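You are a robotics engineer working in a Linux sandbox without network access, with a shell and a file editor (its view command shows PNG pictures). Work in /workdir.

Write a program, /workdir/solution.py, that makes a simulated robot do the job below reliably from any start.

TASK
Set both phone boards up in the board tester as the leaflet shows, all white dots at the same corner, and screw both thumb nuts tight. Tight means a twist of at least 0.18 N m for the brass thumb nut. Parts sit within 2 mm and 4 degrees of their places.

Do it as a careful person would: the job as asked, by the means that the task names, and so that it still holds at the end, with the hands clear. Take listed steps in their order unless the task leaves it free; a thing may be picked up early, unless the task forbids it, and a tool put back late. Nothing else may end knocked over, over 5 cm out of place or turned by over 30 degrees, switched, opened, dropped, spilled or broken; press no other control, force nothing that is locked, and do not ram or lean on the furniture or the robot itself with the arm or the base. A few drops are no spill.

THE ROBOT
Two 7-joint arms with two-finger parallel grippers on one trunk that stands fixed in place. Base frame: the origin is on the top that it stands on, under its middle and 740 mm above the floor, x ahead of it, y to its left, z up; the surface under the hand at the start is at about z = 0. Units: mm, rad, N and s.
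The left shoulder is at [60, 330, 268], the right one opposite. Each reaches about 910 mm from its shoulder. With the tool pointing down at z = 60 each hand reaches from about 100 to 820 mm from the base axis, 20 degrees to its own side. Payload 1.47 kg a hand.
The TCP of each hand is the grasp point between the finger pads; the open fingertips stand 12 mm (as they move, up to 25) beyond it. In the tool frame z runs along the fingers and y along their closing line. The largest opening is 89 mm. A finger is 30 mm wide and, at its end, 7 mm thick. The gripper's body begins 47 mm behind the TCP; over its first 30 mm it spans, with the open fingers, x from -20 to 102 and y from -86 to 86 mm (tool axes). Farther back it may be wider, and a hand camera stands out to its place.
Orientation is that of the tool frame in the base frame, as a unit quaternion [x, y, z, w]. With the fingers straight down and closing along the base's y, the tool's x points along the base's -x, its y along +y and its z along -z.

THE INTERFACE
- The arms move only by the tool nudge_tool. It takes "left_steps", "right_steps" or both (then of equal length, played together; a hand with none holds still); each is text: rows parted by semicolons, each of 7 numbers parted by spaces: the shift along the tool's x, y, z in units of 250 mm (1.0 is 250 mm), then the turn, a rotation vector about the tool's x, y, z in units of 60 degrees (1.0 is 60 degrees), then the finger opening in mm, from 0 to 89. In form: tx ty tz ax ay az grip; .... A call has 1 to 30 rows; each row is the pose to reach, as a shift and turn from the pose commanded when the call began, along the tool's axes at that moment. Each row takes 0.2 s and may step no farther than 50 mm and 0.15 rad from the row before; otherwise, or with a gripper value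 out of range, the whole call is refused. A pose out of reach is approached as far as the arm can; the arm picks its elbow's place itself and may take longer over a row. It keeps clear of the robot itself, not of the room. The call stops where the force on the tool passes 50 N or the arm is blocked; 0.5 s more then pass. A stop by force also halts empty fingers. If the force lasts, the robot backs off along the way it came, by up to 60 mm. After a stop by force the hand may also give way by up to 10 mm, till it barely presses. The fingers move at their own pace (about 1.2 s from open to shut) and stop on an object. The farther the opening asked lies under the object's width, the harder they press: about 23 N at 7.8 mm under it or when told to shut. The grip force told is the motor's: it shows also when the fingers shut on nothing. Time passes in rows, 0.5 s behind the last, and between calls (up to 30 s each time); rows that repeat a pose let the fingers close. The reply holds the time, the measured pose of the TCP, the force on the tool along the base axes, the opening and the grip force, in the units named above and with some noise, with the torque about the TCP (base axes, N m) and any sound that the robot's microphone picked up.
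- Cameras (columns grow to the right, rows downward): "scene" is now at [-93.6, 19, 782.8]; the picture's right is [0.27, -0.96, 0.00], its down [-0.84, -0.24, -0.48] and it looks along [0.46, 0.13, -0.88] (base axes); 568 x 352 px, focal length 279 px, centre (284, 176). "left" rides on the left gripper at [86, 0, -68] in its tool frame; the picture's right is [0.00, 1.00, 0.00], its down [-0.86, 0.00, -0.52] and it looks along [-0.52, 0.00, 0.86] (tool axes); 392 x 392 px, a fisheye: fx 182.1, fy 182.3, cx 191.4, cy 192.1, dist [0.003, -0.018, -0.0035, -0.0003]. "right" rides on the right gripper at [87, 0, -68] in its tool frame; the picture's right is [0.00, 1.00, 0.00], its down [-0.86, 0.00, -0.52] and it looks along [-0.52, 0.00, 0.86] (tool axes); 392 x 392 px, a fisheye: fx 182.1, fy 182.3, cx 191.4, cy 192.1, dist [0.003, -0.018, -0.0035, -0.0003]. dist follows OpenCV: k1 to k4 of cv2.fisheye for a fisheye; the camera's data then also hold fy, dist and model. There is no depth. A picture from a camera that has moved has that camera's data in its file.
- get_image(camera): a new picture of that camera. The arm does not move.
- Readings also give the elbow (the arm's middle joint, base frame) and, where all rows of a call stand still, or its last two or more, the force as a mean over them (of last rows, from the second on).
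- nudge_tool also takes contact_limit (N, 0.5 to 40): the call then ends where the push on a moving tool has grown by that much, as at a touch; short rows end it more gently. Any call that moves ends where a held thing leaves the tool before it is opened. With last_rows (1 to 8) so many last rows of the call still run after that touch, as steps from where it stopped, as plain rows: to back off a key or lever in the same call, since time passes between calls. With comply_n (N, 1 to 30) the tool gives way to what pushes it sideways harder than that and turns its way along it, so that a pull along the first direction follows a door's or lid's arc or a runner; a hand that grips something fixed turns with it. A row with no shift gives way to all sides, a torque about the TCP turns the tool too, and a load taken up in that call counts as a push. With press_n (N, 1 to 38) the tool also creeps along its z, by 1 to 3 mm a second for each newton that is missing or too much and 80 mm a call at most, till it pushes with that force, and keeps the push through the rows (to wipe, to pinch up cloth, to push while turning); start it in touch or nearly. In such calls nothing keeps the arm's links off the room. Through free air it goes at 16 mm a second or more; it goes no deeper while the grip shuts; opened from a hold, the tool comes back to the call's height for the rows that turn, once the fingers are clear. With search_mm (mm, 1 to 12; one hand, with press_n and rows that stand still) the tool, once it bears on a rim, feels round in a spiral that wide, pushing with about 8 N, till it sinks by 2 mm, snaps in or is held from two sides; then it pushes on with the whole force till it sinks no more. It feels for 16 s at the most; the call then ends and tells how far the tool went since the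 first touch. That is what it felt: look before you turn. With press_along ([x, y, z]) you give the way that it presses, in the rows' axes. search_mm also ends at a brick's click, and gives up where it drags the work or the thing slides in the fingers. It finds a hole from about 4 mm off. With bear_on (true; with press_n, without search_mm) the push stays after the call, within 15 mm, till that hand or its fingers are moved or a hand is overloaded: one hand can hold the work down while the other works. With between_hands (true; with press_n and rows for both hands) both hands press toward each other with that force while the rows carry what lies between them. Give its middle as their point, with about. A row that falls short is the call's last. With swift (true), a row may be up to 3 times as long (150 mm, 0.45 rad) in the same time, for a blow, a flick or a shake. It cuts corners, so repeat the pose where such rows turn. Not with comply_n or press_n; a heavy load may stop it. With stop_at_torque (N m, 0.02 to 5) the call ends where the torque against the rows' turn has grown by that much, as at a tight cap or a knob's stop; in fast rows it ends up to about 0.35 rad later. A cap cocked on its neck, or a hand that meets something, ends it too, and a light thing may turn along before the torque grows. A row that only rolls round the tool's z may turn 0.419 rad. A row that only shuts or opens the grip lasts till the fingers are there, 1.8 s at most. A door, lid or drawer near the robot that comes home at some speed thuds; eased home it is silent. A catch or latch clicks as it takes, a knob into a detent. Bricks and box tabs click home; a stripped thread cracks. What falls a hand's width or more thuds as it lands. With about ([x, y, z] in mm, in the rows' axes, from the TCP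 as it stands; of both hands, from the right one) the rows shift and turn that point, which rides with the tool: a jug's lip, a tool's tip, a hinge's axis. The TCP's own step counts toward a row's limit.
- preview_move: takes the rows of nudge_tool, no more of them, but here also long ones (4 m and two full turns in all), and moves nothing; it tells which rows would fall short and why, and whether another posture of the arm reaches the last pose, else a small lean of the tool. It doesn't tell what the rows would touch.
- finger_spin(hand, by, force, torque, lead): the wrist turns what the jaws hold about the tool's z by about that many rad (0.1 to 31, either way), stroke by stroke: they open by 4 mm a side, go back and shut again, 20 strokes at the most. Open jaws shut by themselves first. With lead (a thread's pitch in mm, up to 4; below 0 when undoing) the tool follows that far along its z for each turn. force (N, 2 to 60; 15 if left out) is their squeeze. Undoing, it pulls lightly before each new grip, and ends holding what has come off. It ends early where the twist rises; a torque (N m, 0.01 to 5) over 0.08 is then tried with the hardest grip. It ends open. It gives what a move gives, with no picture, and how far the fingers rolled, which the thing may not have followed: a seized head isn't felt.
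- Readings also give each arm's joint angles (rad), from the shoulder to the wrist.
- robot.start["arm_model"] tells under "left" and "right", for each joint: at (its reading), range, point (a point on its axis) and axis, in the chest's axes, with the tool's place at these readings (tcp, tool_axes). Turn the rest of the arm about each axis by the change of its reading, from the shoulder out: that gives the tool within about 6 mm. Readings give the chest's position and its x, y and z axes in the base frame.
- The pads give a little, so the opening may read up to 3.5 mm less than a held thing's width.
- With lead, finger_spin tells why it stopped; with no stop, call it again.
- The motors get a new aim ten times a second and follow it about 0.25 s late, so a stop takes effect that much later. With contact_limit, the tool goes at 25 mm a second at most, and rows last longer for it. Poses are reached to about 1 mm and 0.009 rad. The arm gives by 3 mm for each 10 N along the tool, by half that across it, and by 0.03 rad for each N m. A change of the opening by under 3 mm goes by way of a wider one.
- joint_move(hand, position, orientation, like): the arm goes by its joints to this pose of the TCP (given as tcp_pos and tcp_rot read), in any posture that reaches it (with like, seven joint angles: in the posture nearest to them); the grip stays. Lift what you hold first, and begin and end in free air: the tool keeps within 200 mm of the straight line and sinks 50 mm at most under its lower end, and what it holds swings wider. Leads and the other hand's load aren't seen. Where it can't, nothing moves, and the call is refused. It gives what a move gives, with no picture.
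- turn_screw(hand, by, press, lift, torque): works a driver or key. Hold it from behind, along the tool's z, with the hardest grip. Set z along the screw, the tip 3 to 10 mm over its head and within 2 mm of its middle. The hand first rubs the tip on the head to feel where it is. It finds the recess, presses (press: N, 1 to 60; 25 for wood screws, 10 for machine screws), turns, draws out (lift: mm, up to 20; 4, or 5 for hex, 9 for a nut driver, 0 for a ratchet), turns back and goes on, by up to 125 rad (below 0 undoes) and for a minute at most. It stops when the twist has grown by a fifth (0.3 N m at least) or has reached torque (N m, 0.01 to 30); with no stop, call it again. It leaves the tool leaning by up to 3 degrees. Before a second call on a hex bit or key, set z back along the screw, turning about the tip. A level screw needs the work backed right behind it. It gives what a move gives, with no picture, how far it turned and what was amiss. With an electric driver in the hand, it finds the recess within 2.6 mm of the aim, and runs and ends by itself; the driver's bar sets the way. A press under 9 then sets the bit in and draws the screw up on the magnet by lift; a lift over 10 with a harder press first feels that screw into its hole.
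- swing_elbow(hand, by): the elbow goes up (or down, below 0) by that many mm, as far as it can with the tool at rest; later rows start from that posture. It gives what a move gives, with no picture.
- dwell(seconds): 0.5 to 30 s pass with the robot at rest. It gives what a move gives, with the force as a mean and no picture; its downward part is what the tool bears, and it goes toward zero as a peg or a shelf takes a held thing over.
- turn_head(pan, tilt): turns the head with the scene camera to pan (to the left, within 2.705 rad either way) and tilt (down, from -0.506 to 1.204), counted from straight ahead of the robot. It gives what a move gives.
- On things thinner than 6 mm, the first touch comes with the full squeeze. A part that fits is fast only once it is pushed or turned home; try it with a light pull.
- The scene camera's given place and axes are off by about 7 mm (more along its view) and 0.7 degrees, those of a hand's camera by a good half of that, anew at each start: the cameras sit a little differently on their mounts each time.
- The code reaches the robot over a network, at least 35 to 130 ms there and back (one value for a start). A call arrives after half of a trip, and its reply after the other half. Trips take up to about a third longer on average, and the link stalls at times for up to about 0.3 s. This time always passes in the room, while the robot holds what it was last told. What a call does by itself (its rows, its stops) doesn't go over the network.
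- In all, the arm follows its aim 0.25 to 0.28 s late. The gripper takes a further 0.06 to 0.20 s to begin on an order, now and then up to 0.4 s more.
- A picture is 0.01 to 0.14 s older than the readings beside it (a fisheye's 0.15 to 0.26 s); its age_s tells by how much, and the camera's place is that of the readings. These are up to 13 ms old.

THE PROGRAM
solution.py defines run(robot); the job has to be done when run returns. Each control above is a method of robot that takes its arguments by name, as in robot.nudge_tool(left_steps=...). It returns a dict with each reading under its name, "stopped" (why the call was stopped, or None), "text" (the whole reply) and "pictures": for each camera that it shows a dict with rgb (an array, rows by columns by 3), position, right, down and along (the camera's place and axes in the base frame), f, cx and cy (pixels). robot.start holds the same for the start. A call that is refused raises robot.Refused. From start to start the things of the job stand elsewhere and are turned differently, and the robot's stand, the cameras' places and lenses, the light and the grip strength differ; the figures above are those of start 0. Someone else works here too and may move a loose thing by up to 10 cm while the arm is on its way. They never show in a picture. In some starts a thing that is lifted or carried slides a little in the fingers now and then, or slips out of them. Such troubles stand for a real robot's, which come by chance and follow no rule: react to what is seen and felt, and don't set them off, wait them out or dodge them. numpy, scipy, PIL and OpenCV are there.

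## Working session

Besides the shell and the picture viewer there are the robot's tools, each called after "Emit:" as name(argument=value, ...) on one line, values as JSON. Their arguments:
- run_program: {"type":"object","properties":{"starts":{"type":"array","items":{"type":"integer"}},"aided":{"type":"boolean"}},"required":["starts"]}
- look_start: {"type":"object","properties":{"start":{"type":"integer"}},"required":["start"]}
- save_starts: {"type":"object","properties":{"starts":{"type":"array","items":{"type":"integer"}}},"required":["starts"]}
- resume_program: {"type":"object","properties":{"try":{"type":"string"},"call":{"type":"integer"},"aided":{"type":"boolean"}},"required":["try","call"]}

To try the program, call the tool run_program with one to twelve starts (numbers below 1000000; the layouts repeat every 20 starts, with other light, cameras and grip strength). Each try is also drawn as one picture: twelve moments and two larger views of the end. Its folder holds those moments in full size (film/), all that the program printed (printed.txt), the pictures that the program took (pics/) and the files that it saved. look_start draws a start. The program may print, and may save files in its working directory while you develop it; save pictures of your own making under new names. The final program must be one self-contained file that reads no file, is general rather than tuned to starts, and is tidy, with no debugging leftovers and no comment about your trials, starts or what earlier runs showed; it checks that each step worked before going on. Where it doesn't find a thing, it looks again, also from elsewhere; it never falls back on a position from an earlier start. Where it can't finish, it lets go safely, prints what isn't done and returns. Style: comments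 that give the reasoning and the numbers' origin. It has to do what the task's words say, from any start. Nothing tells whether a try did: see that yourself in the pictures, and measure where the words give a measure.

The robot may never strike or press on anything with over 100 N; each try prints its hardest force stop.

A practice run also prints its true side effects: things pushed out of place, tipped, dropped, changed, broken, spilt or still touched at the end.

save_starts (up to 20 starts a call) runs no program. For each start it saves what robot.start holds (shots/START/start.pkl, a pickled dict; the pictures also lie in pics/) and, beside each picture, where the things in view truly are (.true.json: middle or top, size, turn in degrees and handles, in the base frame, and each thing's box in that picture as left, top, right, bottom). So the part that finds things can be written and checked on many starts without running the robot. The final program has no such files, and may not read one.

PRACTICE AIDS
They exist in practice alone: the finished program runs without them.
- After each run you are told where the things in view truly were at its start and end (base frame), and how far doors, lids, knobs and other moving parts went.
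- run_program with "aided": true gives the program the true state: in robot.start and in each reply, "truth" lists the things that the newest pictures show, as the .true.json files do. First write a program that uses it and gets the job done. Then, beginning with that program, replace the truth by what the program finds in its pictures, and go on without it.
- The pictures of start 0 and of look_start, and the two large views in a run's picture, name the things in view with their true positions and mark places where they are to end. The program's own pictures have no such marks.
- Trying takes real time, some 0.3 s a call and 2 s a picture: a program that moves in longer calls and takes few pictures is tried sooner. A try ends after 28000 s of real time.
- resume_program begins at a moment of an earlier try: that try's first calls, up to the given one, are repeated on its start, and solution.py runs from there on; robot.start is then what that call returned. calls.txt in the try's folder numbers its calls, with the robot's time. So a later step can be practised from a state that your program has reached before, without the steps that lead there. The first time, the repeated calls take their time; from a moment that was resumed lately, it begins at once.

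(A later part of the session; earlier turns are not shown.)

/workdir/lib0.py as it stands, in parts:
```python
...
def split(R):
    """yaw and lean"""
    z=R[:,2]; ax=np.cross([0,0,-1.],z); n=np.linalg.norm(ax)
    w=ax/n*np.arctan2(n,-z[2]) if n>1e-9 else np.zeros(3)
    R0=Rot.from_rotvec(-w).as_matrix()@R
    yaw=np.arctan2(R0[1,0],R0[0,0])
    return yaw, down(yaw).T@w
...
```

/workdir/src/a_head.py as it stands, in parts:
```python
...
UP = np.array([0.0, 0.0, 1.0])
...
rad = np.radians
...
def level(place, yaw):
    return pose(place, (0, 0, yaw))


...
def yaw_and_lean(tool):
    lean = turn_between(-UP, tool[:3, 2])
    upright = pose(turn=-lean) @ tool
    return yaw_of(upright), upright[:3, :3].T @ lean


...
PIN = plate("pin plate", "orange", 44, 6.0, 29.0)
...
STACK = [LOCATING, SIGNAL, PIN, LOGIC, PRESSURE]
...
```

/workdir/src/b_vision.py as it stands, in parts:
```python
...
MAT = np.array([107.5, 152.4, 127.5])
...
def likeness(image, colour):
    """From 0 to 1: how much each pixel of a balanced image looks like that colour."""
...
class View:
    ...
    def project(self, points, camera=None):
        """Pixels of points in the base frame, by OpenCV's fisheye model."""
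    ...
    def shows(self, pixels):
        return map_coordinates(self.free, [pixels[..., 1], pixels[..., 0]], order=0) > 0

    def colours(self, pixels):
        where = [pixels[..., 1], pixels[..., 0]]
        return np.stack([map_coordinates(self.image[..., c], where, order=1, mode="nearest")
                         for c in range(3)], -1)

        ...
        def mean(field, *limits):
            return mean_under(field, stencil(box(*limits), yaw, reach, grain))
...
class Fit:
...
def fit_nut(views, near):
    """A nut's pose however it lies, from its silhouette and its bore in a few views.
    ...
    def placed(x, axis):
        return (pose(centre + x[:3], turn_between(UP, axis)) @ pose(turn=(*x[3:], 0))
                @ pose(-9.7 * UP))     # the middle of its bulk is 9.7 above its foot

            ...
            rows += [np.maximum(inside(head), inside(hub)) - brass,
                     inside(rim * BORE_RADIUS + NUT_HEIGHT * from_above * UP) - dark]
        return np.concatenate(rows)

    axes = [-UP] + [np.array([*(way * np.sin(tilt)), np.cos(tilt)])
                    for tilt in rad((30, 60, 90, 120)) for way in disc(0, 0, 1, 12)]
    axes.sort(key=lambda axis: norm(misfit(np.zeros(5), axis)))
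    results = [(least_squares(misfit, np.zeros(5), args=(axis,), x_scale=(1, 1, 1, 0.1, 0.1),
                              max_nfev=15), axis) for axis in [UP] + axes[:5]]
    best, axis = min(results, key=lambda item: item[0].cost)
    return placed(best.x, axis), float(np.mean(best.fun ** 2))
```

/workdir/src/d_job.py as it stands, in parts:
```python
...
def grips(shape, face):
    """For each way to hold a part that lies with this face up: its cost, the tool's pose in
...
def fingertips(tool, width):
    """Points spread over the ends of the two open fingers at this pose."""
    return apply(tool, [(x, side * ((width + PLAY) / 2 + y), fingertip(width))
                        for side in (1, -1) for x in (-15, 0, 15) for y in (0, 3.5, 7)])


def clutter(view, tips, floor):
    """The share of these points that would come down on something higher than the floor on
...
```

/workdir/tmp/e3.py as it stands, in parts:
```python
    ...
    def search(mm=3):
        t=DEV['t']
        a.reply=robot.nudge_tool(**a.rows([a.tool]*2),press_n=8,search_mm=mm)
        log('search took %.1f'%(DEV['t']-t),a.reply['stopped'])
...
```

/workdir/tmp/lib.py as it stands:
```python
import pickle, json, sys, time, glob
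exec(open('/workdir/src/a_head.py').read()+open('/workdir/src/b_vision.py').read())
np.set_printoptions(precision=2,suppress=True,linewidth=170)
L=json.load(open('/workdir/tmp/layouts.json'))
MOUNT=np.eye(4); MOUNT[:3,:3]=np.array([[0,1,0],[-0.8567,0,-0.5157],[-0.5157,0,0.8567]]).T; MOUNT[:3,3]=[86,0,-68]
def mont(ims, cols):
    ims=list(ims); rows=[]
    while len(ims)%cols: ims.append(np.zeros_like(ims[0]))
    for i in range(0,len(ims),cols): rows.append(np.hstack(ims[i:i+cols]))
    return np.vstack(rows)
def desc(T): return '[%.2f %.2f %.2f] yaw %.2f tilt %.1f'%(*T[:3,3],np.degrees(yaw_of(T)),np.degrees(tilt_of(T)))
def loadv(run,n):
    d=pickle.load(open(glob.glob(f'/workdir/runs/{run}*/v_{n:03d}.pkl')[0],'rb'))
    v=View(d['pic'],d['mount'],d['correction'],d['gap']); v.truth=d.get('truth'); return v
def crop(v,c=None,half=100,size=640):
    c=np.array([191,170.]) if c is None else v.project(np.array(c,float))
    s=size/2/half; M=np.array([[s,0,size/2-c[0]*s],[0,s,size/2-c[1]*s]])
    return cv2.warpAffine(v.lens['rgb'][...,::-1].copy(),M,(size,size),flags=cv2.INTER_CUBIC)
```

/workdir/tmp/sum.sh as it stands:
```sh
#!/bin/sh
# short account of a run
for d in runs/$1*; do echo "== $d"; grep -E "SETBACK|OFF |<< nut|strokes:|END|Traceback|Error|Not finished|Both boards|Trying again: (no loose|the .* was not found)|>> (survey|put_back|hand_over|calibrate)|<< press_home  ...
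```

View /workdir/tmp/a.png

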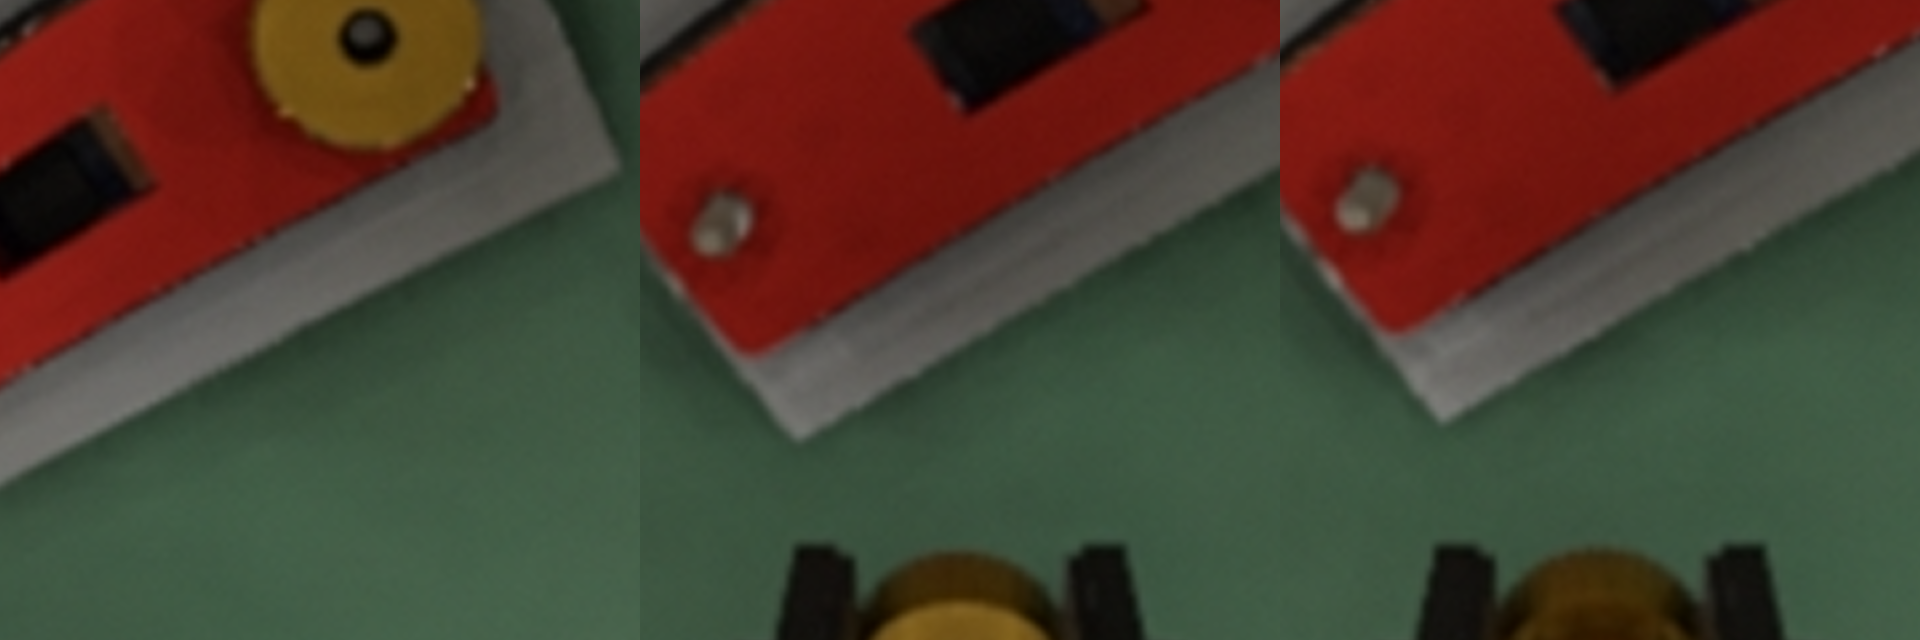

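```bash
cd /workdir && awk '$1+0>=127 && $1+0<=262' runs/021_start36/printed.txt | grep -v "  grip \|settle" | cut -c1-200
```

```text
 127.3 #128 look 13 left [210.6 206.5 99.1] yaw -29.0 lean [0.1 0.1] j7 38 elbow z 440 
 127.3    fit_edges tester base [241.14 188.69 0.34] yaw 150.94 tilt 0.0 q 0.95 n 118 TRUE [241.0, 188.0] yaw 151.0 tilt 0 z [0.0, 58.0] 
 127.3    fit_edges locating plate [240.92 188.32 20.34] yaw 151.01 tilt 0.0 q 0.85 n 102 TRUE [241.0, 188.0] yaw 151.0 tilt 0 z [20.0, 29.0] 
 127.3 OFF signal board [-0.61 0.28 -0.00] yaw -0.20 tilt 0.0 q 1.00  TRUE [241.0, 187.0] yaw 151.0 tilt 0 z [26.0, 29.0]
 127.3    fit_edges signal board [241.32 187.79 26.34] yaw 150.80 tilt 0.0 q 1.00 n 93 TRUE [241.0, 187.0] yaw 151.0 tilt 0 z [26.0, 29.0] 
 127.3 >> press_home signal board  
 133.0 #132   approach in 2 calls miss [0.58 0.11 0.56] rot [ 0.   -0.   -0.35]
 135.3 #133   feel from [ 0.58  0.11 12.56] TOUCH miss [-0.22  0.01  3.16] rot [ 0.11 -0.03  0.23] z 53.7 F [-0.3, -0.3, 0.8] gap 3.2
 138.6 << press_home True
 138.6 << sits True
 138.6    spot pin plate ['0.81 [388. 400.]']
 138.6    spot pin plate ['0.51 [388. 388.]']
 143.1 #143 look 14 left [386.5 435.0 99.0] yaw -87.8 lean [0.1 0.1] j7 -58 elbow z 407 
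 143.1    spot pin plate ['0.82 [388. 400.]', '0.16 [308. 282.]', '0.14 [462. 284.]', '0.11 [484. 478.]']
 143.1    measure pin plate [387.41 399.89 16.99] yaw -87.25 tilt 0.0 q 0.98 n 112 TRUE [387.0, 400.0] yaw -87.0 tilt 0 z [17.0, 26.0] 
 143.1    fit_edges pin plate [387.41 399.88 17.00] yaw -87.25 tilt 0.0 q 0.98 n 112 TRUE [387.0, 400.0] yaw -87.0 tilt 0 z [17.0, 26.0] 
 144.6 #144 ELBOW [8.5, 478.5, 521.4] [386.3, 435.3, 99.4] [0.911, -0.581, -1.255, 2.621, -0.747, 0.873, -1.285] None
 152.5 #153 look 15 left [390.8 357.0 100.2] yaw 92.7 lean [-0.6 -0.1] j7 98 elbow z 566 
 152.5    spot pin plate ['0.81 [387.41 399.88]', '0.12 [459.41 513.88]', '0.12 [257.41 283.88]', '0.12 [343.41 515.88]']
 152.5    measure pin plate [387.63 399.73 16.59] yaw -87.20 tilt 0.0 q 0.99 n 113 TRUE [387.0, 400.0] yaw -87.0 tilt 0 z [17.0, 26.0] 
 152.5    fit_edges pin plate [387.64 399.77 17.00] yaw -87.20 tilt 0.0 q 0.99 n 113 TRUE [387.0, 400.0] yaw -87.0 tilt 0 z [17.0, 26.0] 
 152.5 >> second_look  pin plate  
 152.5    fit_edges pin plate [387.64 399.77 17.00] yaw -87.20 tilt 0.0 q 0.99 n 113 TRUE [387.0, 400.0] yaw -87.0 tilt 0 z [17.0, 26.0] 
 152.5 >> take pin plate  
 159.6 #162   approach in 4 calls miss [-0.89  0.57 -0.42] rot [ 0.17 -0.16 -0.05]
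 162.3 #163   feel from [-0.89  0.57 16.11] free miss [ 0.01 -0.33  0.11] rot [-0.09  0.24 -0.05] z 33.4 F [-0.3, -0.1, -0.7] gap 54.0
 166.3 #168 look 16 left [389.8 356.2 34.9] yaw 92.8 lean [-0.1  0.2] j7 91 elbow z 562 
 166.3    best_fit pin plate [387.90 399.95 16.78] yaw -87.11 tilt 0.4 q 0.99
 166.3    note held says [387.65 400.76 16.98] yaw -87.17 tilt 0.2 bias [-0.82  0.21  0.2 ] TRUE [387.0, 400.0] yaw -87.0 tilt 0 z [17.0, 26.0]
 173.3 #173 look 17 left [203.2 211.1 101.1] yaw -28.9 lean [-0.3  0.1] j7 28 elbow z 453 
 173.3    measure_held pin plate [241.56 189.64 82.44] yaw 151.19 tilt 0.8 q 0.97 n 89 TRUE [241.0, 189.0] yaw 151.0 tilt 0 z [83.0, 93.0] 
 173.3 SLIDE pin plate [-0.18 -0.02 -0.43] yaw 0.02 tilt 0.5 q 0.97
 173.3    follow held says [242.39 189.43 82.64] yaw 151.12 tilt 0.7 bias [-0.82  0.21  0.2 ] TRUE [241.0, 189.0] yaw 151.0 tilt 0 z [83.0, 93.0]
 173.3    fit_edges tester base [258.82 178.89 0.25] yaw 150.96 tilt 0.0 q 0.61 n 64 TRUE [241.0, 188.0] yaw 151.0 tilt 0 z [0.0, 58.0] 
 173.3    spot tester base ['0.14 [333.14 124.69]']
 178.2 #178 look 18 left [213.0 138.9 200.7] yaw 64.7 lean [-0.1 10.1] j7 119 elbow z 521 
 178.2    spot tester base ['0.19 [239.14 186.69]', '0.14 [173.14 312.69]', '0.14 [365.14 122.69]']
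 178.2    spot tester base ['0.33 [ 613. -119.]', '0.31 [250. 187.]', '0.19 [448. 163.]', '0.17 [343. 427.]']
 178.2    spot tester base ['0.60 [241. 184.]', '0.20 [556. 562.]', '0.19 [451. 175.]', '0.17 [481. 322.]']
 181.1 #183 look 19 left [214.5 133.6 200.0] yaw 64.7 lean [-0.1 10.1] j7 120 elbow z 523 
 181.1    spot tester base ['0.18 [239. 188.]', '0.14 [121. 262.]']
 186.1 SETBACK the left arm stopped: it fell short
 186.1 >> survey -0.8
 187.2 #187 ELBOW [256.8, 132.7, 371.3] [572.1, -119.9, 258.1] [0.775, 1.038, 0.061, 0.379, -0.229, 1.731, 1.587] None
 189.8 #190 TEXT ['heard: thud', 'stopped in row 10 (left hand): the held thing left the tool; the commanded pose is now the measured one']
 189.8 SETBACK the left arm stopped: stopped in row 10 (left hand): the held thing left the tool; the commanded pose is now the measured one
 194.6 #195 look 20 left [440.9 -36.5 260.6] yaw -98.9 lean [-0.2 20.1] j7 -71 elbow z 557 
 198.9 #200 look 21 left [414.8 316.1 260.2] yaw -59.6 lean [ 0.3 20.1] j7 -75 elbow z 546 
 202.3 #205 look 22 left [232.2 172.4 260.9] yaw -100.6 lean [-0.1 20.3] j7 -85 elbow z 464 
 202.3    spot tester base ['0.32 [202. 127.]', '0.27 [ 145. -311.]', '0.24 [145. 289.]', '0.18 [448. 121.]']
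 202.3    spot tester base ['0.88 [241. 190.]', '0.31 [145. 316.]', '0.20 [451. 169.]', '0.16 [469. 334.]']
 202.3    spot tester base ['0.73 [241. 190.]', '0.24 [439. 127.]', '0.19 [463. 283.]', '0.16 [124. 250.]']
 210.8 #211 look 23 left [213.9 140.0 199.9] yaw 65.7 lean [0.4 9.9] j7 64 elbow z 296 
 210.8    spot tester base ['0.87 [241. 188.]', '0.16 [147. 280.]']
 210.8    measure tester base [241.11 188.80 -0.23] yaw 150.94 tilt 0.0 q 1.00 n 124 TRUE [241.0, 188.0] yaw 151.0 tilt 0 z [0.0, 58.0] 
 210.8    fit_edges tester base [241.11 188.81 -0.00] yaw 150.94 tilt 0.0 q 1.00 n 124 TRUE [241.0, 188.0] yaw 151.0 tilt 0 z [0.0, 58.0] 
 216.1 #215 look 24 left [203.4 210.7 100.5] yaw -29.2 lean [0.1 0.8] j7 -6 elbow z 448 
 216.1 SETBACK the pin plate slipped out of the fingers
 216.1 >> recover
 218.7    preview: left hand would fall short: row 3 (row 3: the arm would meet the robot's body; short by 76.0 mm and 0.0 rad; another posture of the arm reaches the last pose)
 218.7    preview: left hand would fall short: row 8 (row 8: the arm would meet the robot's body; short by 82.0 mm and 0.0 rad; another posture of the arm reaches the last pose)
 218.7    preview: left hand would fall short: row 8 (row 8: the arm would meet the robot's body; short by 33.0 mm and 0.0 rad; another posture of the arm reaches the last pose)
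 218.7    preview: left hand would fall short: row 2, 3 (row 2: the arm would meet the robot's body; short by 19.0 mm and 0.017 rad; no clear posture reaches the last pose from here; it does with the 
 218.7    preview: left hand would fall short: row 2, 3 (row 2: the arm would meet the robot's body; short by 6.0 mm and 0.244 rad; another posture of the arm reaches the last pose)
 218.7    preview: left hand would fall short: row 8 (row 8: the arm would meet the robot's body; short by 82.0 mm and 0.0 rad; another posture of the arm reaches the last pose)
 226.8 #232 look 25 left [233.8 192.7 100.0] yaw 150.9 lean [-0.  -0.1] j7 158 elbow z 468 
 226.8    spot pin plate []
 226.8    spot pin plate []
 226.8    spot pin plate ['0.15 [274.3  92.2]', '0.11 [ 84.3 232.2]', '0.10 [318.3 276.2]']
 226.8    spot pin plate []
 226.8    spot pin plate ['0.11 [280.3  86.2]']
 226.8    spot pin plate ['0.14 [272.3  94.2]', '0.11 [ 84.3 226.2]', '0.10 [298.3 228.2]']
 226.8 SETBACK the pin plate is not where it was seen
 226.8    spot pin plate ['0.75 [ 490. -128.]']
 226.8    spot pin plate ['0.49 [ 487. -110.]']
 226.8    spot pin plate ['0.75 [ 478. -116.]']
 241.1 #242 look 26 left [516.0 -103.1 101.1] yaw -135.8 lean [ 0.  -0.1] j7 -74 elbow z 442 
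 241.1    spot pin plate ['0.67 [ 488. -134.]']
 241.1    measure pin plate [486.55 -135.49 15.54] yaw 48.63 tilt 0.0 q 0.00 n 0 TRUE [493.0, -128.0] yaw -134.0 tilt 0 z [0.0, 9.0] 
 241.1    spot pin plate ['0.82 [ 494. -128.]', '0.11 [ 376. -208.]']
 241.1    measure pin plate [493.94 -127.76 0.29] yaw -134.03 tilt 0.0 q 0.97 n 111 TRUE [493.0, -128.0] yaw -134.0 tilt 0 z [0.0, 9.0] 
 241.1    fit_edges pin plate [494.00 -127.71 0.00] yaw -134.03 tilt 0.0 q 0.97 n 111 TRUE [493.0, -128.0] yaw -134.0 tilt 0 z [0.0, 9.0] 
 249.8 #251 look 27 left [469.7 -152.8 99.7] yaw 45.5 lean [0.3 0.2] j7 100 elbow z 460 
 249.8    spot pin plate ['0.75 [ 494.   -127.71]']
 249.8    measure pin plate [494.12 -127.98 0.32] yaw -133.99 tilt 0.0 q 0.99 n 113 TRUE [493.0, -128.0] yaw -134.0 tilt 0 z [0.0, 9.0] 
 249.8    fit_edges pin plate [494.07 -128.02 0.00] yaw -133.98 tilt 0.0 q 0.98 n 112 TRUE [493.0, -128.0] yaw -134.0 tilt 0 z [0.0, 9.0] 
 249.8 >> second_look  pin plate  
 249.8    fit_edges pin plate [494.07 -128.02 0.00] yaw -133.98 tilt 0.0 q 0.98 n 112 TRUE [493.0, -128.0] yaw -134.0 tilt 0 z [0.0, 9.0] 
 256.3 #263 look 28 left [192.4 214.7 97.9] yaw -28.7 lean [-0.   0.3] j7 39 elbow z 405 
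 256.3    spot signal board ['0.55 [241.73 186.55]', '0.22 [143.73 310.55]', '0.18 [269.73 142.55]', '0.16 [121.73 264.55]']
 256.3    measure signal board [241.39 187.84 25.54] yaw 150.90 tilt 0.0 q 1.00 n 103 TRUE [241.0, 187.0] yaw 151.0 tilt 0 z [26.0, 29.0] 
 257.5 #264 ELBOW [-24.6, 580.6, 412.9] [191.2, 214.5, 97.8] [1.143, -1.213, -0.62, 3.161, -0.627, 1.194, 0.654] None
 257.5 >> second_look  signal board  
 259.4 #271 look 29 left [242.9 188.9 97.5] yaw -29.2 lean [0.  0.1] j7 36 elbow z 491 
 259.4    measure signal board [241.47 187.87 26.07] yaw 150.91 tilt 0.0 q 1.00 n 170 TRUE [241.0, 187.0] yaw 151.0 tilt 0 z [26.0, 29.0] 
 259.4 >> sits signal board
 261.8 #277 look 30 left [210.3 206.0 100.9] yaw -28.7 lean [ 0.1 -0.1] j7 37 elbow z 449 
 261.8    fit_edges tester base [240.95 188.81 0.41] yaw 150.93 tilt 0.0 q 0.95 n 118 TRUE [241.0, 188.0] yaw 151.0 tilt 0 z [0.0, 58.0] 
 261.8    fit_edges locating plate [241.19 188.38 20.41] yaw 150.85 tilt 0.0 q 0.81 n 97 TRUE [241.0, 188.0] yaw 151.0 tilt 0 z [20.0, 29.0] 
 261.8 OFF signal board [-0.60 0.44 -0.00] yaw 0.05 tilt 0.0 q 0.99  TRUE [241.0, 187.0] yaw 151.0 tilt 0 z [26.0, 29.0]
 261.8    fit_edges signal board [241.50 187.70 26.41] yaw 150.90 tilt 0.0 q 0.99 n 92 TRUE [241.0, 187.0] yaw 151.0 tilt 0 z [26.0, 29.0] 
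 261.8 >> press_home signal board  
```

```bash
cd /workdir && tmp/sum.sh 021_start28 170;  awk '$1+0>=165 && $1+0<=235' runs/021_start28/printed.txt | grep -v "  grip \|settle" | cut -c1-170; echo; awk '$1+0>=505 && $1+0<=545' runs/021_start28/printed.txt | grep -v "  grip \|settle" | cut -c1-170
```

```text
== runs/021_start28
   0.0 >> calibrate
  84.9 OFF locating plate [-0.50 -0.15 -1.00] yaw 0.27 tilt 0.0 q 0.93 dot 0.73 T [368.0, 119.0] yaw 21.0 tilt 0 z [20.0, 29.0]
 126.3 OFF signal board [-4.25 0.15 0.00] yaw 0.06 tilt 0.0 q 0.82  T [365.0, 118.0] yaw 21.0 tilt 3 z [26.0, 32.0]
 139.7 << press_home False
 141.9 OFF signal board [0.33 0.22 -0.00] yaw -0.07 tilt 0.0 q 0.99  T [368.0, 119.0] yaw 21.0 tilt 0 z [26.0, 29.0]
 205.3 OFF pin plate [0.53 -0.20 0.19] yaw 0.12 tilt 0.0 q 0.88 dot 0.58 T [369.0, 119.0] yaw 21.0 tilt 0 z [29.0, 38.0]
 205.3 >> survey -0.8
 280.3 OFF logic board [0.41 0.11 0.00] yaw 0.32 tilt 0.0 q 0.93  T [369.0, 119.0] yaw 21.0 tilt 0 z [35.0, 38.0]
 339.4 OFF pressure plate [-0.50 -0.37 -0.00] yaw 0.13 tilt 0.0 q 0.88 dot 0.64 T [368.0, 119.0] yaw 21.0 tilt 0 z [38.0, 46.0]
 360.9 SETBACK the thumb nut slipped out of the fingers
 390.2 #377 TEXT ['stopped in row 9 (left hand): the held thing left the tool; the commanded pose is now the measured one']
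 390.2 SETBACK the left arm stopped: stopped in row 9 (left hand): the held thing left the tool; the commanded pose is now the measured one
 435.2 #423 TEXT ['went: [-0.4, -0.2, -3.3]', 'stopped in row 2 (left hand): it sank and bears again, or is held from two sides; the commanded pose is now the measured on
        fingers rolled: 19.548 | strokes: 7
 512.1 << nut height 3.27 T [323.0, 102.0] yaw -155.0 tilt 0 z [49.0, 64.0]
 512.1 >> survey -0.8
 575.7 #495 TEXT ['went: [3.1, 2.4, -4.7]', 'stopped in row 2 (left hand): it sank and bears again, or is held from two sides; the commanded pose is now the measured one'
        fingers rolled: 19.548 | strokes: 7
 652.5 << nut height 2.67 T [413.0, 136.0] yaw 163.0 tilt 0 z [49.0, 64.0]
        fingers rolled: 19.548 | strokes: 7
 736.5 << nut height -0.24 T [413.0, 136.0] yaw 129.0 tilt 0 z [46.0, 61.0]
        fingers rolled: 0.471 | strokes: 2 | stopped: the twist at the wrist rose to the torque asked for
 764.3 << nut height -0.42 T [413.0, 136.0] yaw 112.0 tilt 0 z [46.0, 61.0]
 769.4 << nut height 3.07 T [323.0, 102.0] yaw -155.0 tilt 0 z [49.0, 64.0]
        fingers rolled: 14.469 | strokes: 7
 845.9 << nut height 0.85 T [323.0, 102.0] yaw 56.0 tilt 0 z [47.0, 62.0]
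        fingers rolled: 3.91 | strokes: 4 | stopped: the twist at the wrist rose to the torque asked for
 885.4 << nut height 0.47 T [323.0, 102.0] yaw -120.0 tilt 0 z [46.0, 61.0]
 890.4 << nut height -0.09 T [413.0, 136.0] yaw 112.0 tilt 0 z [46.0, 61.0]
        fingers rolled: 0.035 | strokes: 2 | stopped: the twist at the wrist rose to the torque asked for
 915.3 << nut height 0.02 T [413.0, 136.0] yaw 112.0 tilt 0 z [46.0, 61.0]
Both boards are set up in the tester and both thumb nuts are tight.
 918.6 END real 699 s, calls 619, looks 70
 168.7 #158 look 16 left [391.7 488.6 100.1] yaw -56.5 lean [0.2 0.1] j7 -79 elbow z 562 
 168.7    spot pin plate ['0.69 [412.81 456.37]']
 168.7    measure pin plate [410.92 458.56 16.59] yaw -56.72 tilt 0.0 q 0.98 n 112 TRUE [410.0, 459.0] yaw -57.0 tilt 0 z [17.0, 26.0] 
 168.7    fit_edges pin plate [410.97 458.49 17.00] yaw -56.73 tilt 0.0 q 0.96 n 110 TRUE [410.0, 459.0] yaw -57.0 tilt 0 z [17.0, 26.0] 
 168.7 >> second_look  pin plate  
 168.7    fit_edges pin plate [410.97 458.49 17.00] yaw -56.73 tilt 0.0 q 0.96 n 110 TRUE [410.0, 459.0] yaw -57.0 tilt 0 z [17.0, 26.0] 
 168.7 >> take pin plate  
 176.3 #167   approach in 4 calls miss [-0.07  0.11  0.58] rot [-0.05 -0.1   0.12]
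 179.3 #168   feel from [-0.07  0.11 17.11] free miss [ 0.93  0.31 -0.19] rot [-0.19  0.37  0.12] z 33.1 F [0.1, -0.2, -1.0] gap 53.8
 183.4 #173 look 17 left [410.9 457.3 35.8] yaw -56.6 lean [0.2 0.1] j7 -79 elbow z 555 
 183.4    best_fit pin plate [410.71 458.51 16.86] yaw -56.41 tilt 0.1 q 0.91
 183.4    note held says [410.85 457.57 17.08] yaw -56.55 tilt 0.2 bias [-0.86 -0.39  0.21] TRUE [411.0, 459.0] yaw -57.0 tilt 0 z [17.0, 26.0]
 189.1 #178 look 18 left [335.1 104.4 98.0] yaw 20.4 lean [0.3 0.1] j7 54 elbow z 566 
 189.1    measure_held pin plate [333.43 104.38 78.37] yaw 20.47 tilt 0.1 q 0.95 n 71 TRUE [334.0, 106.0] yaw 20.0 tilt 0 z [79.0, 89.0] 
 189.1 SLIDE pin plate [-0.52 0.09 -0.69] yaw -0.08 tilt 0.2 q 0.95
 189.1    follow held says [334.37 104.31 78.58] yaw 20.32 tilt 0.3 bias [-0.86 -0.39  0.21] TRUE [334.0, 106.0] yaw 20.0 tilt 0 z [79.0, 89.0]
 189.1    fit_edges tester base [368.19 118.64 0.24] yaw 20.82 tilt 0.0 q 1.00 n 89 TRUE [368.0, 119.0] yaw 21.0 tilt 0 z [0.0, 58.0] 
 193.8 #183   approach in 4 calls miss [ 0.54 -0.09  0.27] rot [ 0.32 -0.24  0.08]
 195.5 #184   feel from [ 0.    0.   34.27] TOUCH miss [-0.5   0.8  29.17] rot [-0. -0.  0.] z 74.8 F [-0.6, 0.2, -0.1] gap 43.9
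 198.9 #186   feel from [0.   0.   4.17] TOUCH miss [0.1  0.1  4.17] rot [-0.02  0.11  0.  ] z 49.8 F [-1.1, 1.7, 1.4] gap 43.9
 203.1 >> sits pin plate
 205.3 #195 look 19 left [335.0 105.3 99.9] yaw 20.8 lean [0.1 0.6] j7 54 elbow z 564 
 205.3    fit_edges tester base [368.23 118.76 -0.24] yaw 20.82 tilt 0.0 q 0.96 n 119 TRUE [368.0, 119.0] yaw 21.0 tilt 0 z [0.0, 58.0] 
 205.3 OFF pin plate [0.53 -0.20 0.19] yaw 0.12 tilt 0.0 q 0.88 dot 0.58 TRUE [369.0, 119.0] yaw 21.0 tilt 0 z [29.0, 38.0]
 205.3    fit_edges pin plate [368.80 118.76 28.95] yaw 20.94 tilt 0.0 q 0.88 n 100 TRUE [369.0, 119.0] yaw 21.0 tilt 0 z [29.0, 38.0] 
 205.3 << sits True
 205.3    spot logic board []
 205.3    spot logic board []
 205.3 >> survey -0.8
 216.9 #201 look 20 left [263.9 -92.3 259.1] yaw -119.1 lean [ 0.2 20. ] j7 -75 elbow z 563 
 220.1 #206 look 21 left [440.6 -36.1 258.6] yaw -98.8 lean [ 0.1 19.7] j7 -71 elbow z 559 
 224.4 #211 look 22 left [410.1 314.1 261.2] yaw -59.2 lean [-0.  20.2] j7 -69 elbow z 542 
 227.8 #216 look 23 left [230.4 172.3 259.7] yaw -101.0 lean [ 0.3 19.6] j7 -78 elbow z 460 
 227.8    spot logic board ['0.46 [236. -30.]']
 227.8    spot logic board ['0.31 [234. -26.]', '0.12 [300. 122.]', '0.12 [230.  26.]', '0.11 [342.  80.]']
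 227.8    spot logic board ['0.26 [240. -32.]']
 227.8    spot logic board ['0.21 [228. -28.]', '0.11 [332.  76.]', '0.10 [424. 110.]']
 227.8    spot logic board ['0.28 [242. -26.]']
 227.8    spot logic board ['0.18 [232. -38.]', '0.13 [310. 128.]', '0.12 [ 82. 486.]', '0.11 [358. 150.]']
 227.8    spot logic board ['0.48 [238. -28.]']
 227.8    spot logic board ['0.35 [238. -34.]', '0.15 [234.  18.]', '0.11 [318. 134.]', '0.11 [406. 172.]']

 510.5 #433 look 45 left [324.8 100.9 104.1] yaw 27.7 lean [ 0.3 -0.1] j7 61 elbow z 565 
 510.5    fit_edges tester base [368.54 118.84 -0.16] yaw 20.87 tilt 0.0 q 0.88 n 109 TRUE [368.0, 119.0] yaw 21.0 tilt 0 z [0.0, 58.0] 
 512.1 #436 look 46 left [324.5 100.9 105.1] yaw 27.7 lean [0.2 0.4] j7 61 elbow z 564 
 512.1    best_fit thumb nut [323.81 101.85 49.27] yaw 20.87 tilt 0.0 q 0.99
 512.1 << nut height 3.27 TRUE [323.0, 102.0] yaw -155.0 tilt 0 z [49.0, 64.0]
 512.1 >> fetch_nut
 512.1    spot thumb nut ['0.23 [ 608. -348.]', '0.14 [326.   2.]', '0.13 [ 334. -104.]', '0.12 [384. 132.]']
 512.1    spot thumb nut ['0.18 [ 608. -348.]', '0.14 [368. 144.]', '0.13 [410. 160.]', '0.13 [336.   4.]']
 512.1    spot thumb nut ['0.13 [412. 144.]', '0.12 [372. 130.]', '0.12 [304.  18.]', '0.12 [420. 120.]']
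 512.1    spot thumb nut ['0.15 [418. 150.]', '0.15 [428. 122.]', '0.13 [374. 136.]', '0.12 [388. 106.]']
 512.1 >> survey -0.8
 519.3 #442 look 47 left [263.8 -91.5 260.1] yaw -119.0 lean [-0.1 19.9] j7 -74 elbow z 565 
 522.5 #447 look 48 left [440.8 -37.0 259.6] yaw -98.5 lean [-0.1 19.9] j7 -71 elbow z 558 
 526.8 #452 look 49 left [414.0 315.1 258.9] yaw -59.8 lean [ 0.3 20.4] j7 -69 elbow z 546 
 530.2 #457 look 50 left [230.9 174.4 257.5] yaw -101.1 lean [ 0.1 19.6] j7 -78 elbow z 463 
 530.2    spot thumb nut ['0.74 [ 298. -246.]', '0.25 [ 608. -348.]', '0.15 [212. -10.]', '0.13 [326.   2.]']
 530.2    spot thumb nut ['0.75 [ 302. -246.]', '0.16 [ 608. -348.]', '0.12 [336.   4.]', '0.12 [218. -10.]']
 530.2    spot thumb nut ['0.15 [238.  12.]', '0.12 [340.  20.]', '0.12 [306.  20.]', '0.10 [290. 298.]']
 530.2    spot thumb nut ['0.51 [ 296. -234.]', '0.14 [214.   4.]', '0.13 [336. -92.]', '0.13 [326.  14.]']
 535.1 #462 look 51 left [329.7 -186.1 102.3] yaw -118.5 lean [-0. -0.] j7 -48 elbow z 495 
 535.1    spot thumb nut ['0.78 [ 298. -248.]', '0.20 [ 336. -118.]', '0.17 [ 298. -120.]', '0.15 [ 224. -124.]']
 537.6 #467 look 52 left [298.2 -247.4 90.7] yaw -118.5 lean [0.2 0.3] j7 -43 elbow z 464 
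 537.6    fit_nut [298.07 -247.17 -1.46] yaw -1.33 tilt 6.5 axis [ 0.06 -0.1   0.99] misfit 0.0154 TRUE [298.0, -248.0] yaw 48.0 tilt 0 z [0.0, 15.0]
 537.6    fit_edges thumb nut [298.42 -248.56 -0.59] yaw 0.00 tilt 0.0 q 0.94 n 82 TRUE [298.0, -248.0] yaw 48.0 tilt 0 z [0.0, 15.0] 
 537.6    fit_edges thumb nut [298.33 -248.72 -0.00] yaw 0.00 tilt 0.0 q 0.97 n 84 TRUE [298.0, -248.0] yaw 48.0 tilt 0 z [0.0, 15.0] 
 539.3 >> take thumb nut  
```

```bash
cd /workdir && cat tmp/t32.py | head -30; cat > tmp/t33.py <<'E'
from lib import *
exec(open('/workdir/src/c_arm.py').read()+open('/workdir/src/d_job.py').read())
v=loadv('021_start36',14)
where=level((387.41,399.88,17),rad(-87.25))
im=crop(v,where[:3,3],110,900)
s=900/220; c=v.project(where[:3,3])
for cost,grip,serves in grips(PIN,PIN):
    tool=where@grip
    if abs(yaw_and_lean(tool)[1][1])>0.01: continue
    tips=fingertips(tool,44)
    print(np.round(grip[:3,3]),round(np.degrees(yaw_and_lean(tool)[0])),cost,serves,clutter(v,tips,17))
    px=v.project(np.c_[tips[:,:2],np.full(len(tips),17)])
    col=v.colours(px); m,w=likeness(col,'mat'),likeness(col,'wood')
    for p,a,b in zip(px,m,w):
        q=((p-c)*s+450).astype(int); cv2.circle(im,tuple(map(int,q)),3,(0,255,0) if max(a,b)>0.4 else (255,0,255),-1)
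cv2.imwrite('/workdir/tmp/a.png',im)
E
python3 tmp/t33.py
```

```text
# nut grips for the leaning nuts
from lib import *
exec(open('/workdir/src/c_arm.py').read()+open('/workdir/src/d_job.py').read())
class J(Job):
    def __init__(s): s.failed=[]
for run,a,b,near in (('020_start37',36,37,(407,-82,10)),('020_start35',37,38,(343,-91,10))):
    vs=[loadv(run,a),loadv(run,b)]
    w,m=fit_nut(vs,np.array(near,float)); print(desc(w),hull(NUT,w)[:,2].min())
    j=J(); rows=[]
    for cost,tool in nut_grips(w):
        y,l=yaw_and_lean(tool); d=j.doubt(vs[0],NUT,w,tool)/3
        rows.append((cost+d,cost,d,np.degrees(y),np.degrees(l[1]),*apply(inv(tool),apply(w,HEAD_MIDDLE*UP)),fingertips(tool,26)[:,2].min()))
    print(np.array(sorted(rows))[:22])
[ 0.  0. 18.] -87 0.0 True 0.3333333333333333
[-22.   0.  18.] -87 2.75 True 0.2222222222222222
[-44.   0.  18.] -87 5.5 True 0.16666666666666666
[22.  0. 18.] -87 2.75 False 0.16666666666666666
[44.  0. 18.] -87 5.5 False 0.05555555555555555
[-0. -0. 18.] 93 0.0 True 0.3333333333333333
[22. -0. 18.] 93 2.75 True 0.16666666666666666
[44. -0. 18.] 93 5.5 True 0.05555555555555555
[-22.  -0.  18.] 93 2.75 False 0.2222222222222222
[-44.   0.  18.] 93 5.5 False 0.16666666666666666
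```

View /workdir/tmp/a.png

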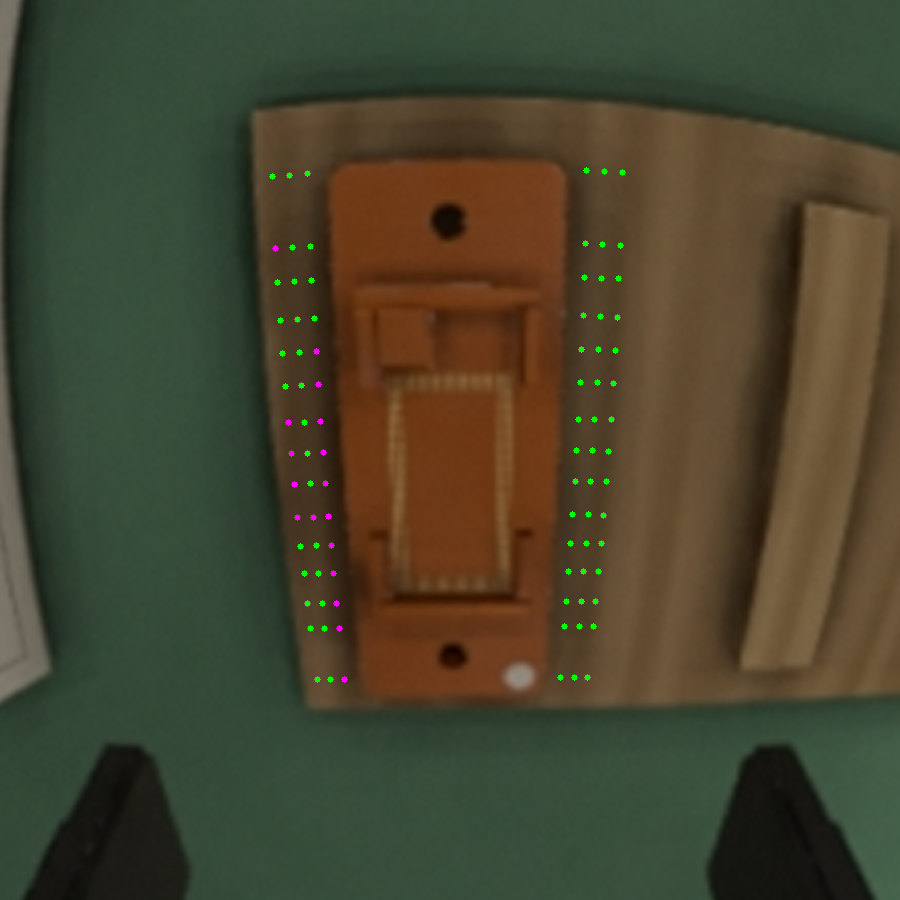

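```bash
cd /workdir && cat > tmp/t34.py <<'E'
from lib import *
import re
exec(open('/workdir/src/c_arm.py').read()+open('/workdir/src/d_job.py').read())
# all views over parts lying at home: chroma under the fingertips
names={s.name:s for s in STACK}
allc=[]
for run in sorted(glob.glob('/workdir/runs/02[01]*')):
    lines=open(run+'/printed.txt').read().split('\n')
    n=None; done=set()
    for l in lines:
        m=re.search(r'look (\d+) ',l)
        if m and '#' in l: n=int(m[1])
        m=re.search(r'fit_edges (.*?) \[(\S+) (\S+) 17.00\] yaw (\S+)',l)
        if m and m[1] in names and n not in done:
            done.add(n); s=names[m[1]]; where=level((float(m[2]),float(m[3]),17),rad(float(m[4])))
            v=loadv(run.split('/')[-1],n)
            g=next(iter(grips(s,s)))[1]; tips=fingertips(where@g,s.width)
            px=v.project(np.c_[tips[:,:2],np.full(len(tips),17)]); col=v.colours(px); ch=col[:,:2]/col.sum(1,keepdims=True)
            c=clutter(v,tips,17); allc.append(np.c_[ch,col.sum(1)/MAT.sum()][v.shows(px)])
            if c>0: print(run[-11:],n,s.name,'%.2f'%c, ch[np.argmax(ch[:,0])]*100, ch[np.argmin(ch[:,0])]*100)
a=np.vstack(allc); print(len(a),np.percentile(a*100,[0,1,5,50,95,99,100],axis=0))
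E
python3 tmp/t34.py
```

```text
020_start24 15 pin plate 0.06 [44.41 33.23] [40.84 33.7 ]
020_start37 13 pin plate 0.06 [44.5  33.73] [41.12 33.57]
021_start21 5 locating plate 0.06 [44.25 33.45] [40.84 33.74]
021_start21 14 pin plate 0.06 [44.15 33.3 ] [40.86 33.9 ]
021_start22 15 pin plate 0.11 [44.31 33.3 ] [41.08 33.85]
021_start22 16 pin plate 0.06 [44.43 33.56] [41.19 33.72]
021_start22 24 pressure plate 0.06 [44.24 33.49] [41.25 33.72]
021_start26 14 pin plate 0.06 [43.97 32.9 ] [41.1  33.73]
021_start28 15 pin plate 0.11 [44.43 33.35] [41.32 33.69]
021_start36 5 locating plate 0.17 [45.08 33.44] [41.59 33.67]
021_start36 6 locating plate 0.17 [45.14 34.18] [41.42 34.08]
021_start36 14 pin plate 0.33 [45.18 32.98] [41.7  33.54]
021_start36 15 pin plate 0.33 [45.57 32.92] [41.34 33.66]
021_start36 50 pressure plate 0.22 [44.56 33.36] [41.35 33.4 ]
021_start36 56 pressure plate 0.11 [44.86 33.94] [41.36 33.6 ]
021_start37 13 pin plate 0.06 [44.19 33.39] [41.11 33.86]
1656 [[ 39.86  32.9   45.56]
 [ 40.13  33.13  51.95]
 [ 40.45  33.31  59.66]
 [ 41.62  33.75  89.53]
 [ 43.52  34.2  112.81]
 [ 44.51  34.37 121.29]
 [ 45.57  34.61 129.51]]
```

```bash
cd /workdir && cat > tmp/t35.py <<'E'
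from lib import *
src=open('/workdir/src/b_vision.py').read()
src=src.replace("for axis in [UP] + axes[:5]]","for axis in [UP, -UP] + axes[:5]]\n    for r,a in results: print('   ',a,desc(placed(r.x,a)),'%.4f'%np.mean(r.fun**2))")
exec(src)
ims=[]
for run,a,b,near in (('021_start36',71,72,(369,6,15)),('021_start36',75,76,(369,6,15)),('021_start36',66,67,(470,-78,10))):
    vs=[loadv(run,a),loadv(run,b)]
    w,m=fit_nut(vs,np.array(near,float)); print(desc(w),m)
    for v in vs: ims.append(crop(v,near,30,480))
cv2.imwrite('/workdir/tmp/a.png',mont(ims,3))
E
python3 tmp/t35.py
```

```text
    [0. 0. 1.] [370.91 4.22 6.77] yaw 0.42 tilt 9.8 0.0467
    [-0. -0. -1.] [369.23 5.17 26.80] yaw -0.04 tilt 176.7 0.0472
    [-0.25 -0.43  0.87] [372.00 6.48 6.74] yaw -3.02 tilt 14.1 0.0469
    [-0.   -0.5   0.87] [371.88 7.44 6.62] yaw -4.52 tilt 16.0 0.0471
    [-0. -0. -1.] [369.23 5.17 26.80] yaw -0.04 tilt 176.7 0.0472
    [-0.43 -0.25  0.87] [372.08 6.47 6.75] yaw -1.32 tilt 14.6 0.0470
    [0.5  0.   0.87] [364.86 4.30 6.78] yaw 0.30 tilt 26.9 0.0522
[370.91 4.22 6.77] yaw 0.42 tilt 9.8 0.04667258145132218
    [0. 0. 1.] [369.40 3.69 6.41] yaw 0.06 tilt 9.3 0.0360
    [-0. -0. -1.] [368.85 5.52 26.14] yaw 0.03 tilt 177.4 0.0369
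    [-0. -0. -1.] [368.85 5.52 26.14] yaw 0.03 tilt 177.4 0.0369
    [-0.43 -0.25  0.87] [373.52 8.08 5.60] yaw -2.67 tilt 25.6 0.0419
    [ 0.43 -0.25  0.87] [365.92 8.58 5.66] yaw 1.75 tilt 24.8 0.0402
    [ 0.25 -0.43  0.87] [366.01 7.29 5.37] yaw 4.57 tilt 20.1 0.0397
    [-0.5   0.    0.87] [370.23 3.56 6.55] yaw -2.14 tilt 10.9 0.0360
[369.40 3.69 6.41] yaw 0.06 tilt 9.3 0.03596246008960086
    [0. 0. 1.] [470.47 -80.67 1.29] yaw 0.23 tilt 13.8 0.0207
    [-0. -0. -1.] [470.38 -77.40 20.52] yaw -0.05 tilt 176.6 0.0246
    [-0. -0. -1.] [470.38 -77.40 20.52] yaw -0.05 tilt 176.6 0.0246
    [-0.5   0.    0.87] [471.09 -80.45 1.20] yaw -2.74 tilt 13.6 0.0210
    [-0.43  0.25  0.87] [470.48 -80.59 1.24] yaw -2.45 tilt 13.3 0.0209
    [-0.43 -0.25  0.87] [474.51 -76.69 1.59] yaw -3.75 tilt 27.2 0.0247
    [-0.25  0.43  0.87] [470.71 -80.57 1.26] yaw -0.61 tilt 13.6 0.0208
[470.47 -80.67 1.29] yaw 0.23 tilt 13.8 0.02074727920217573
```

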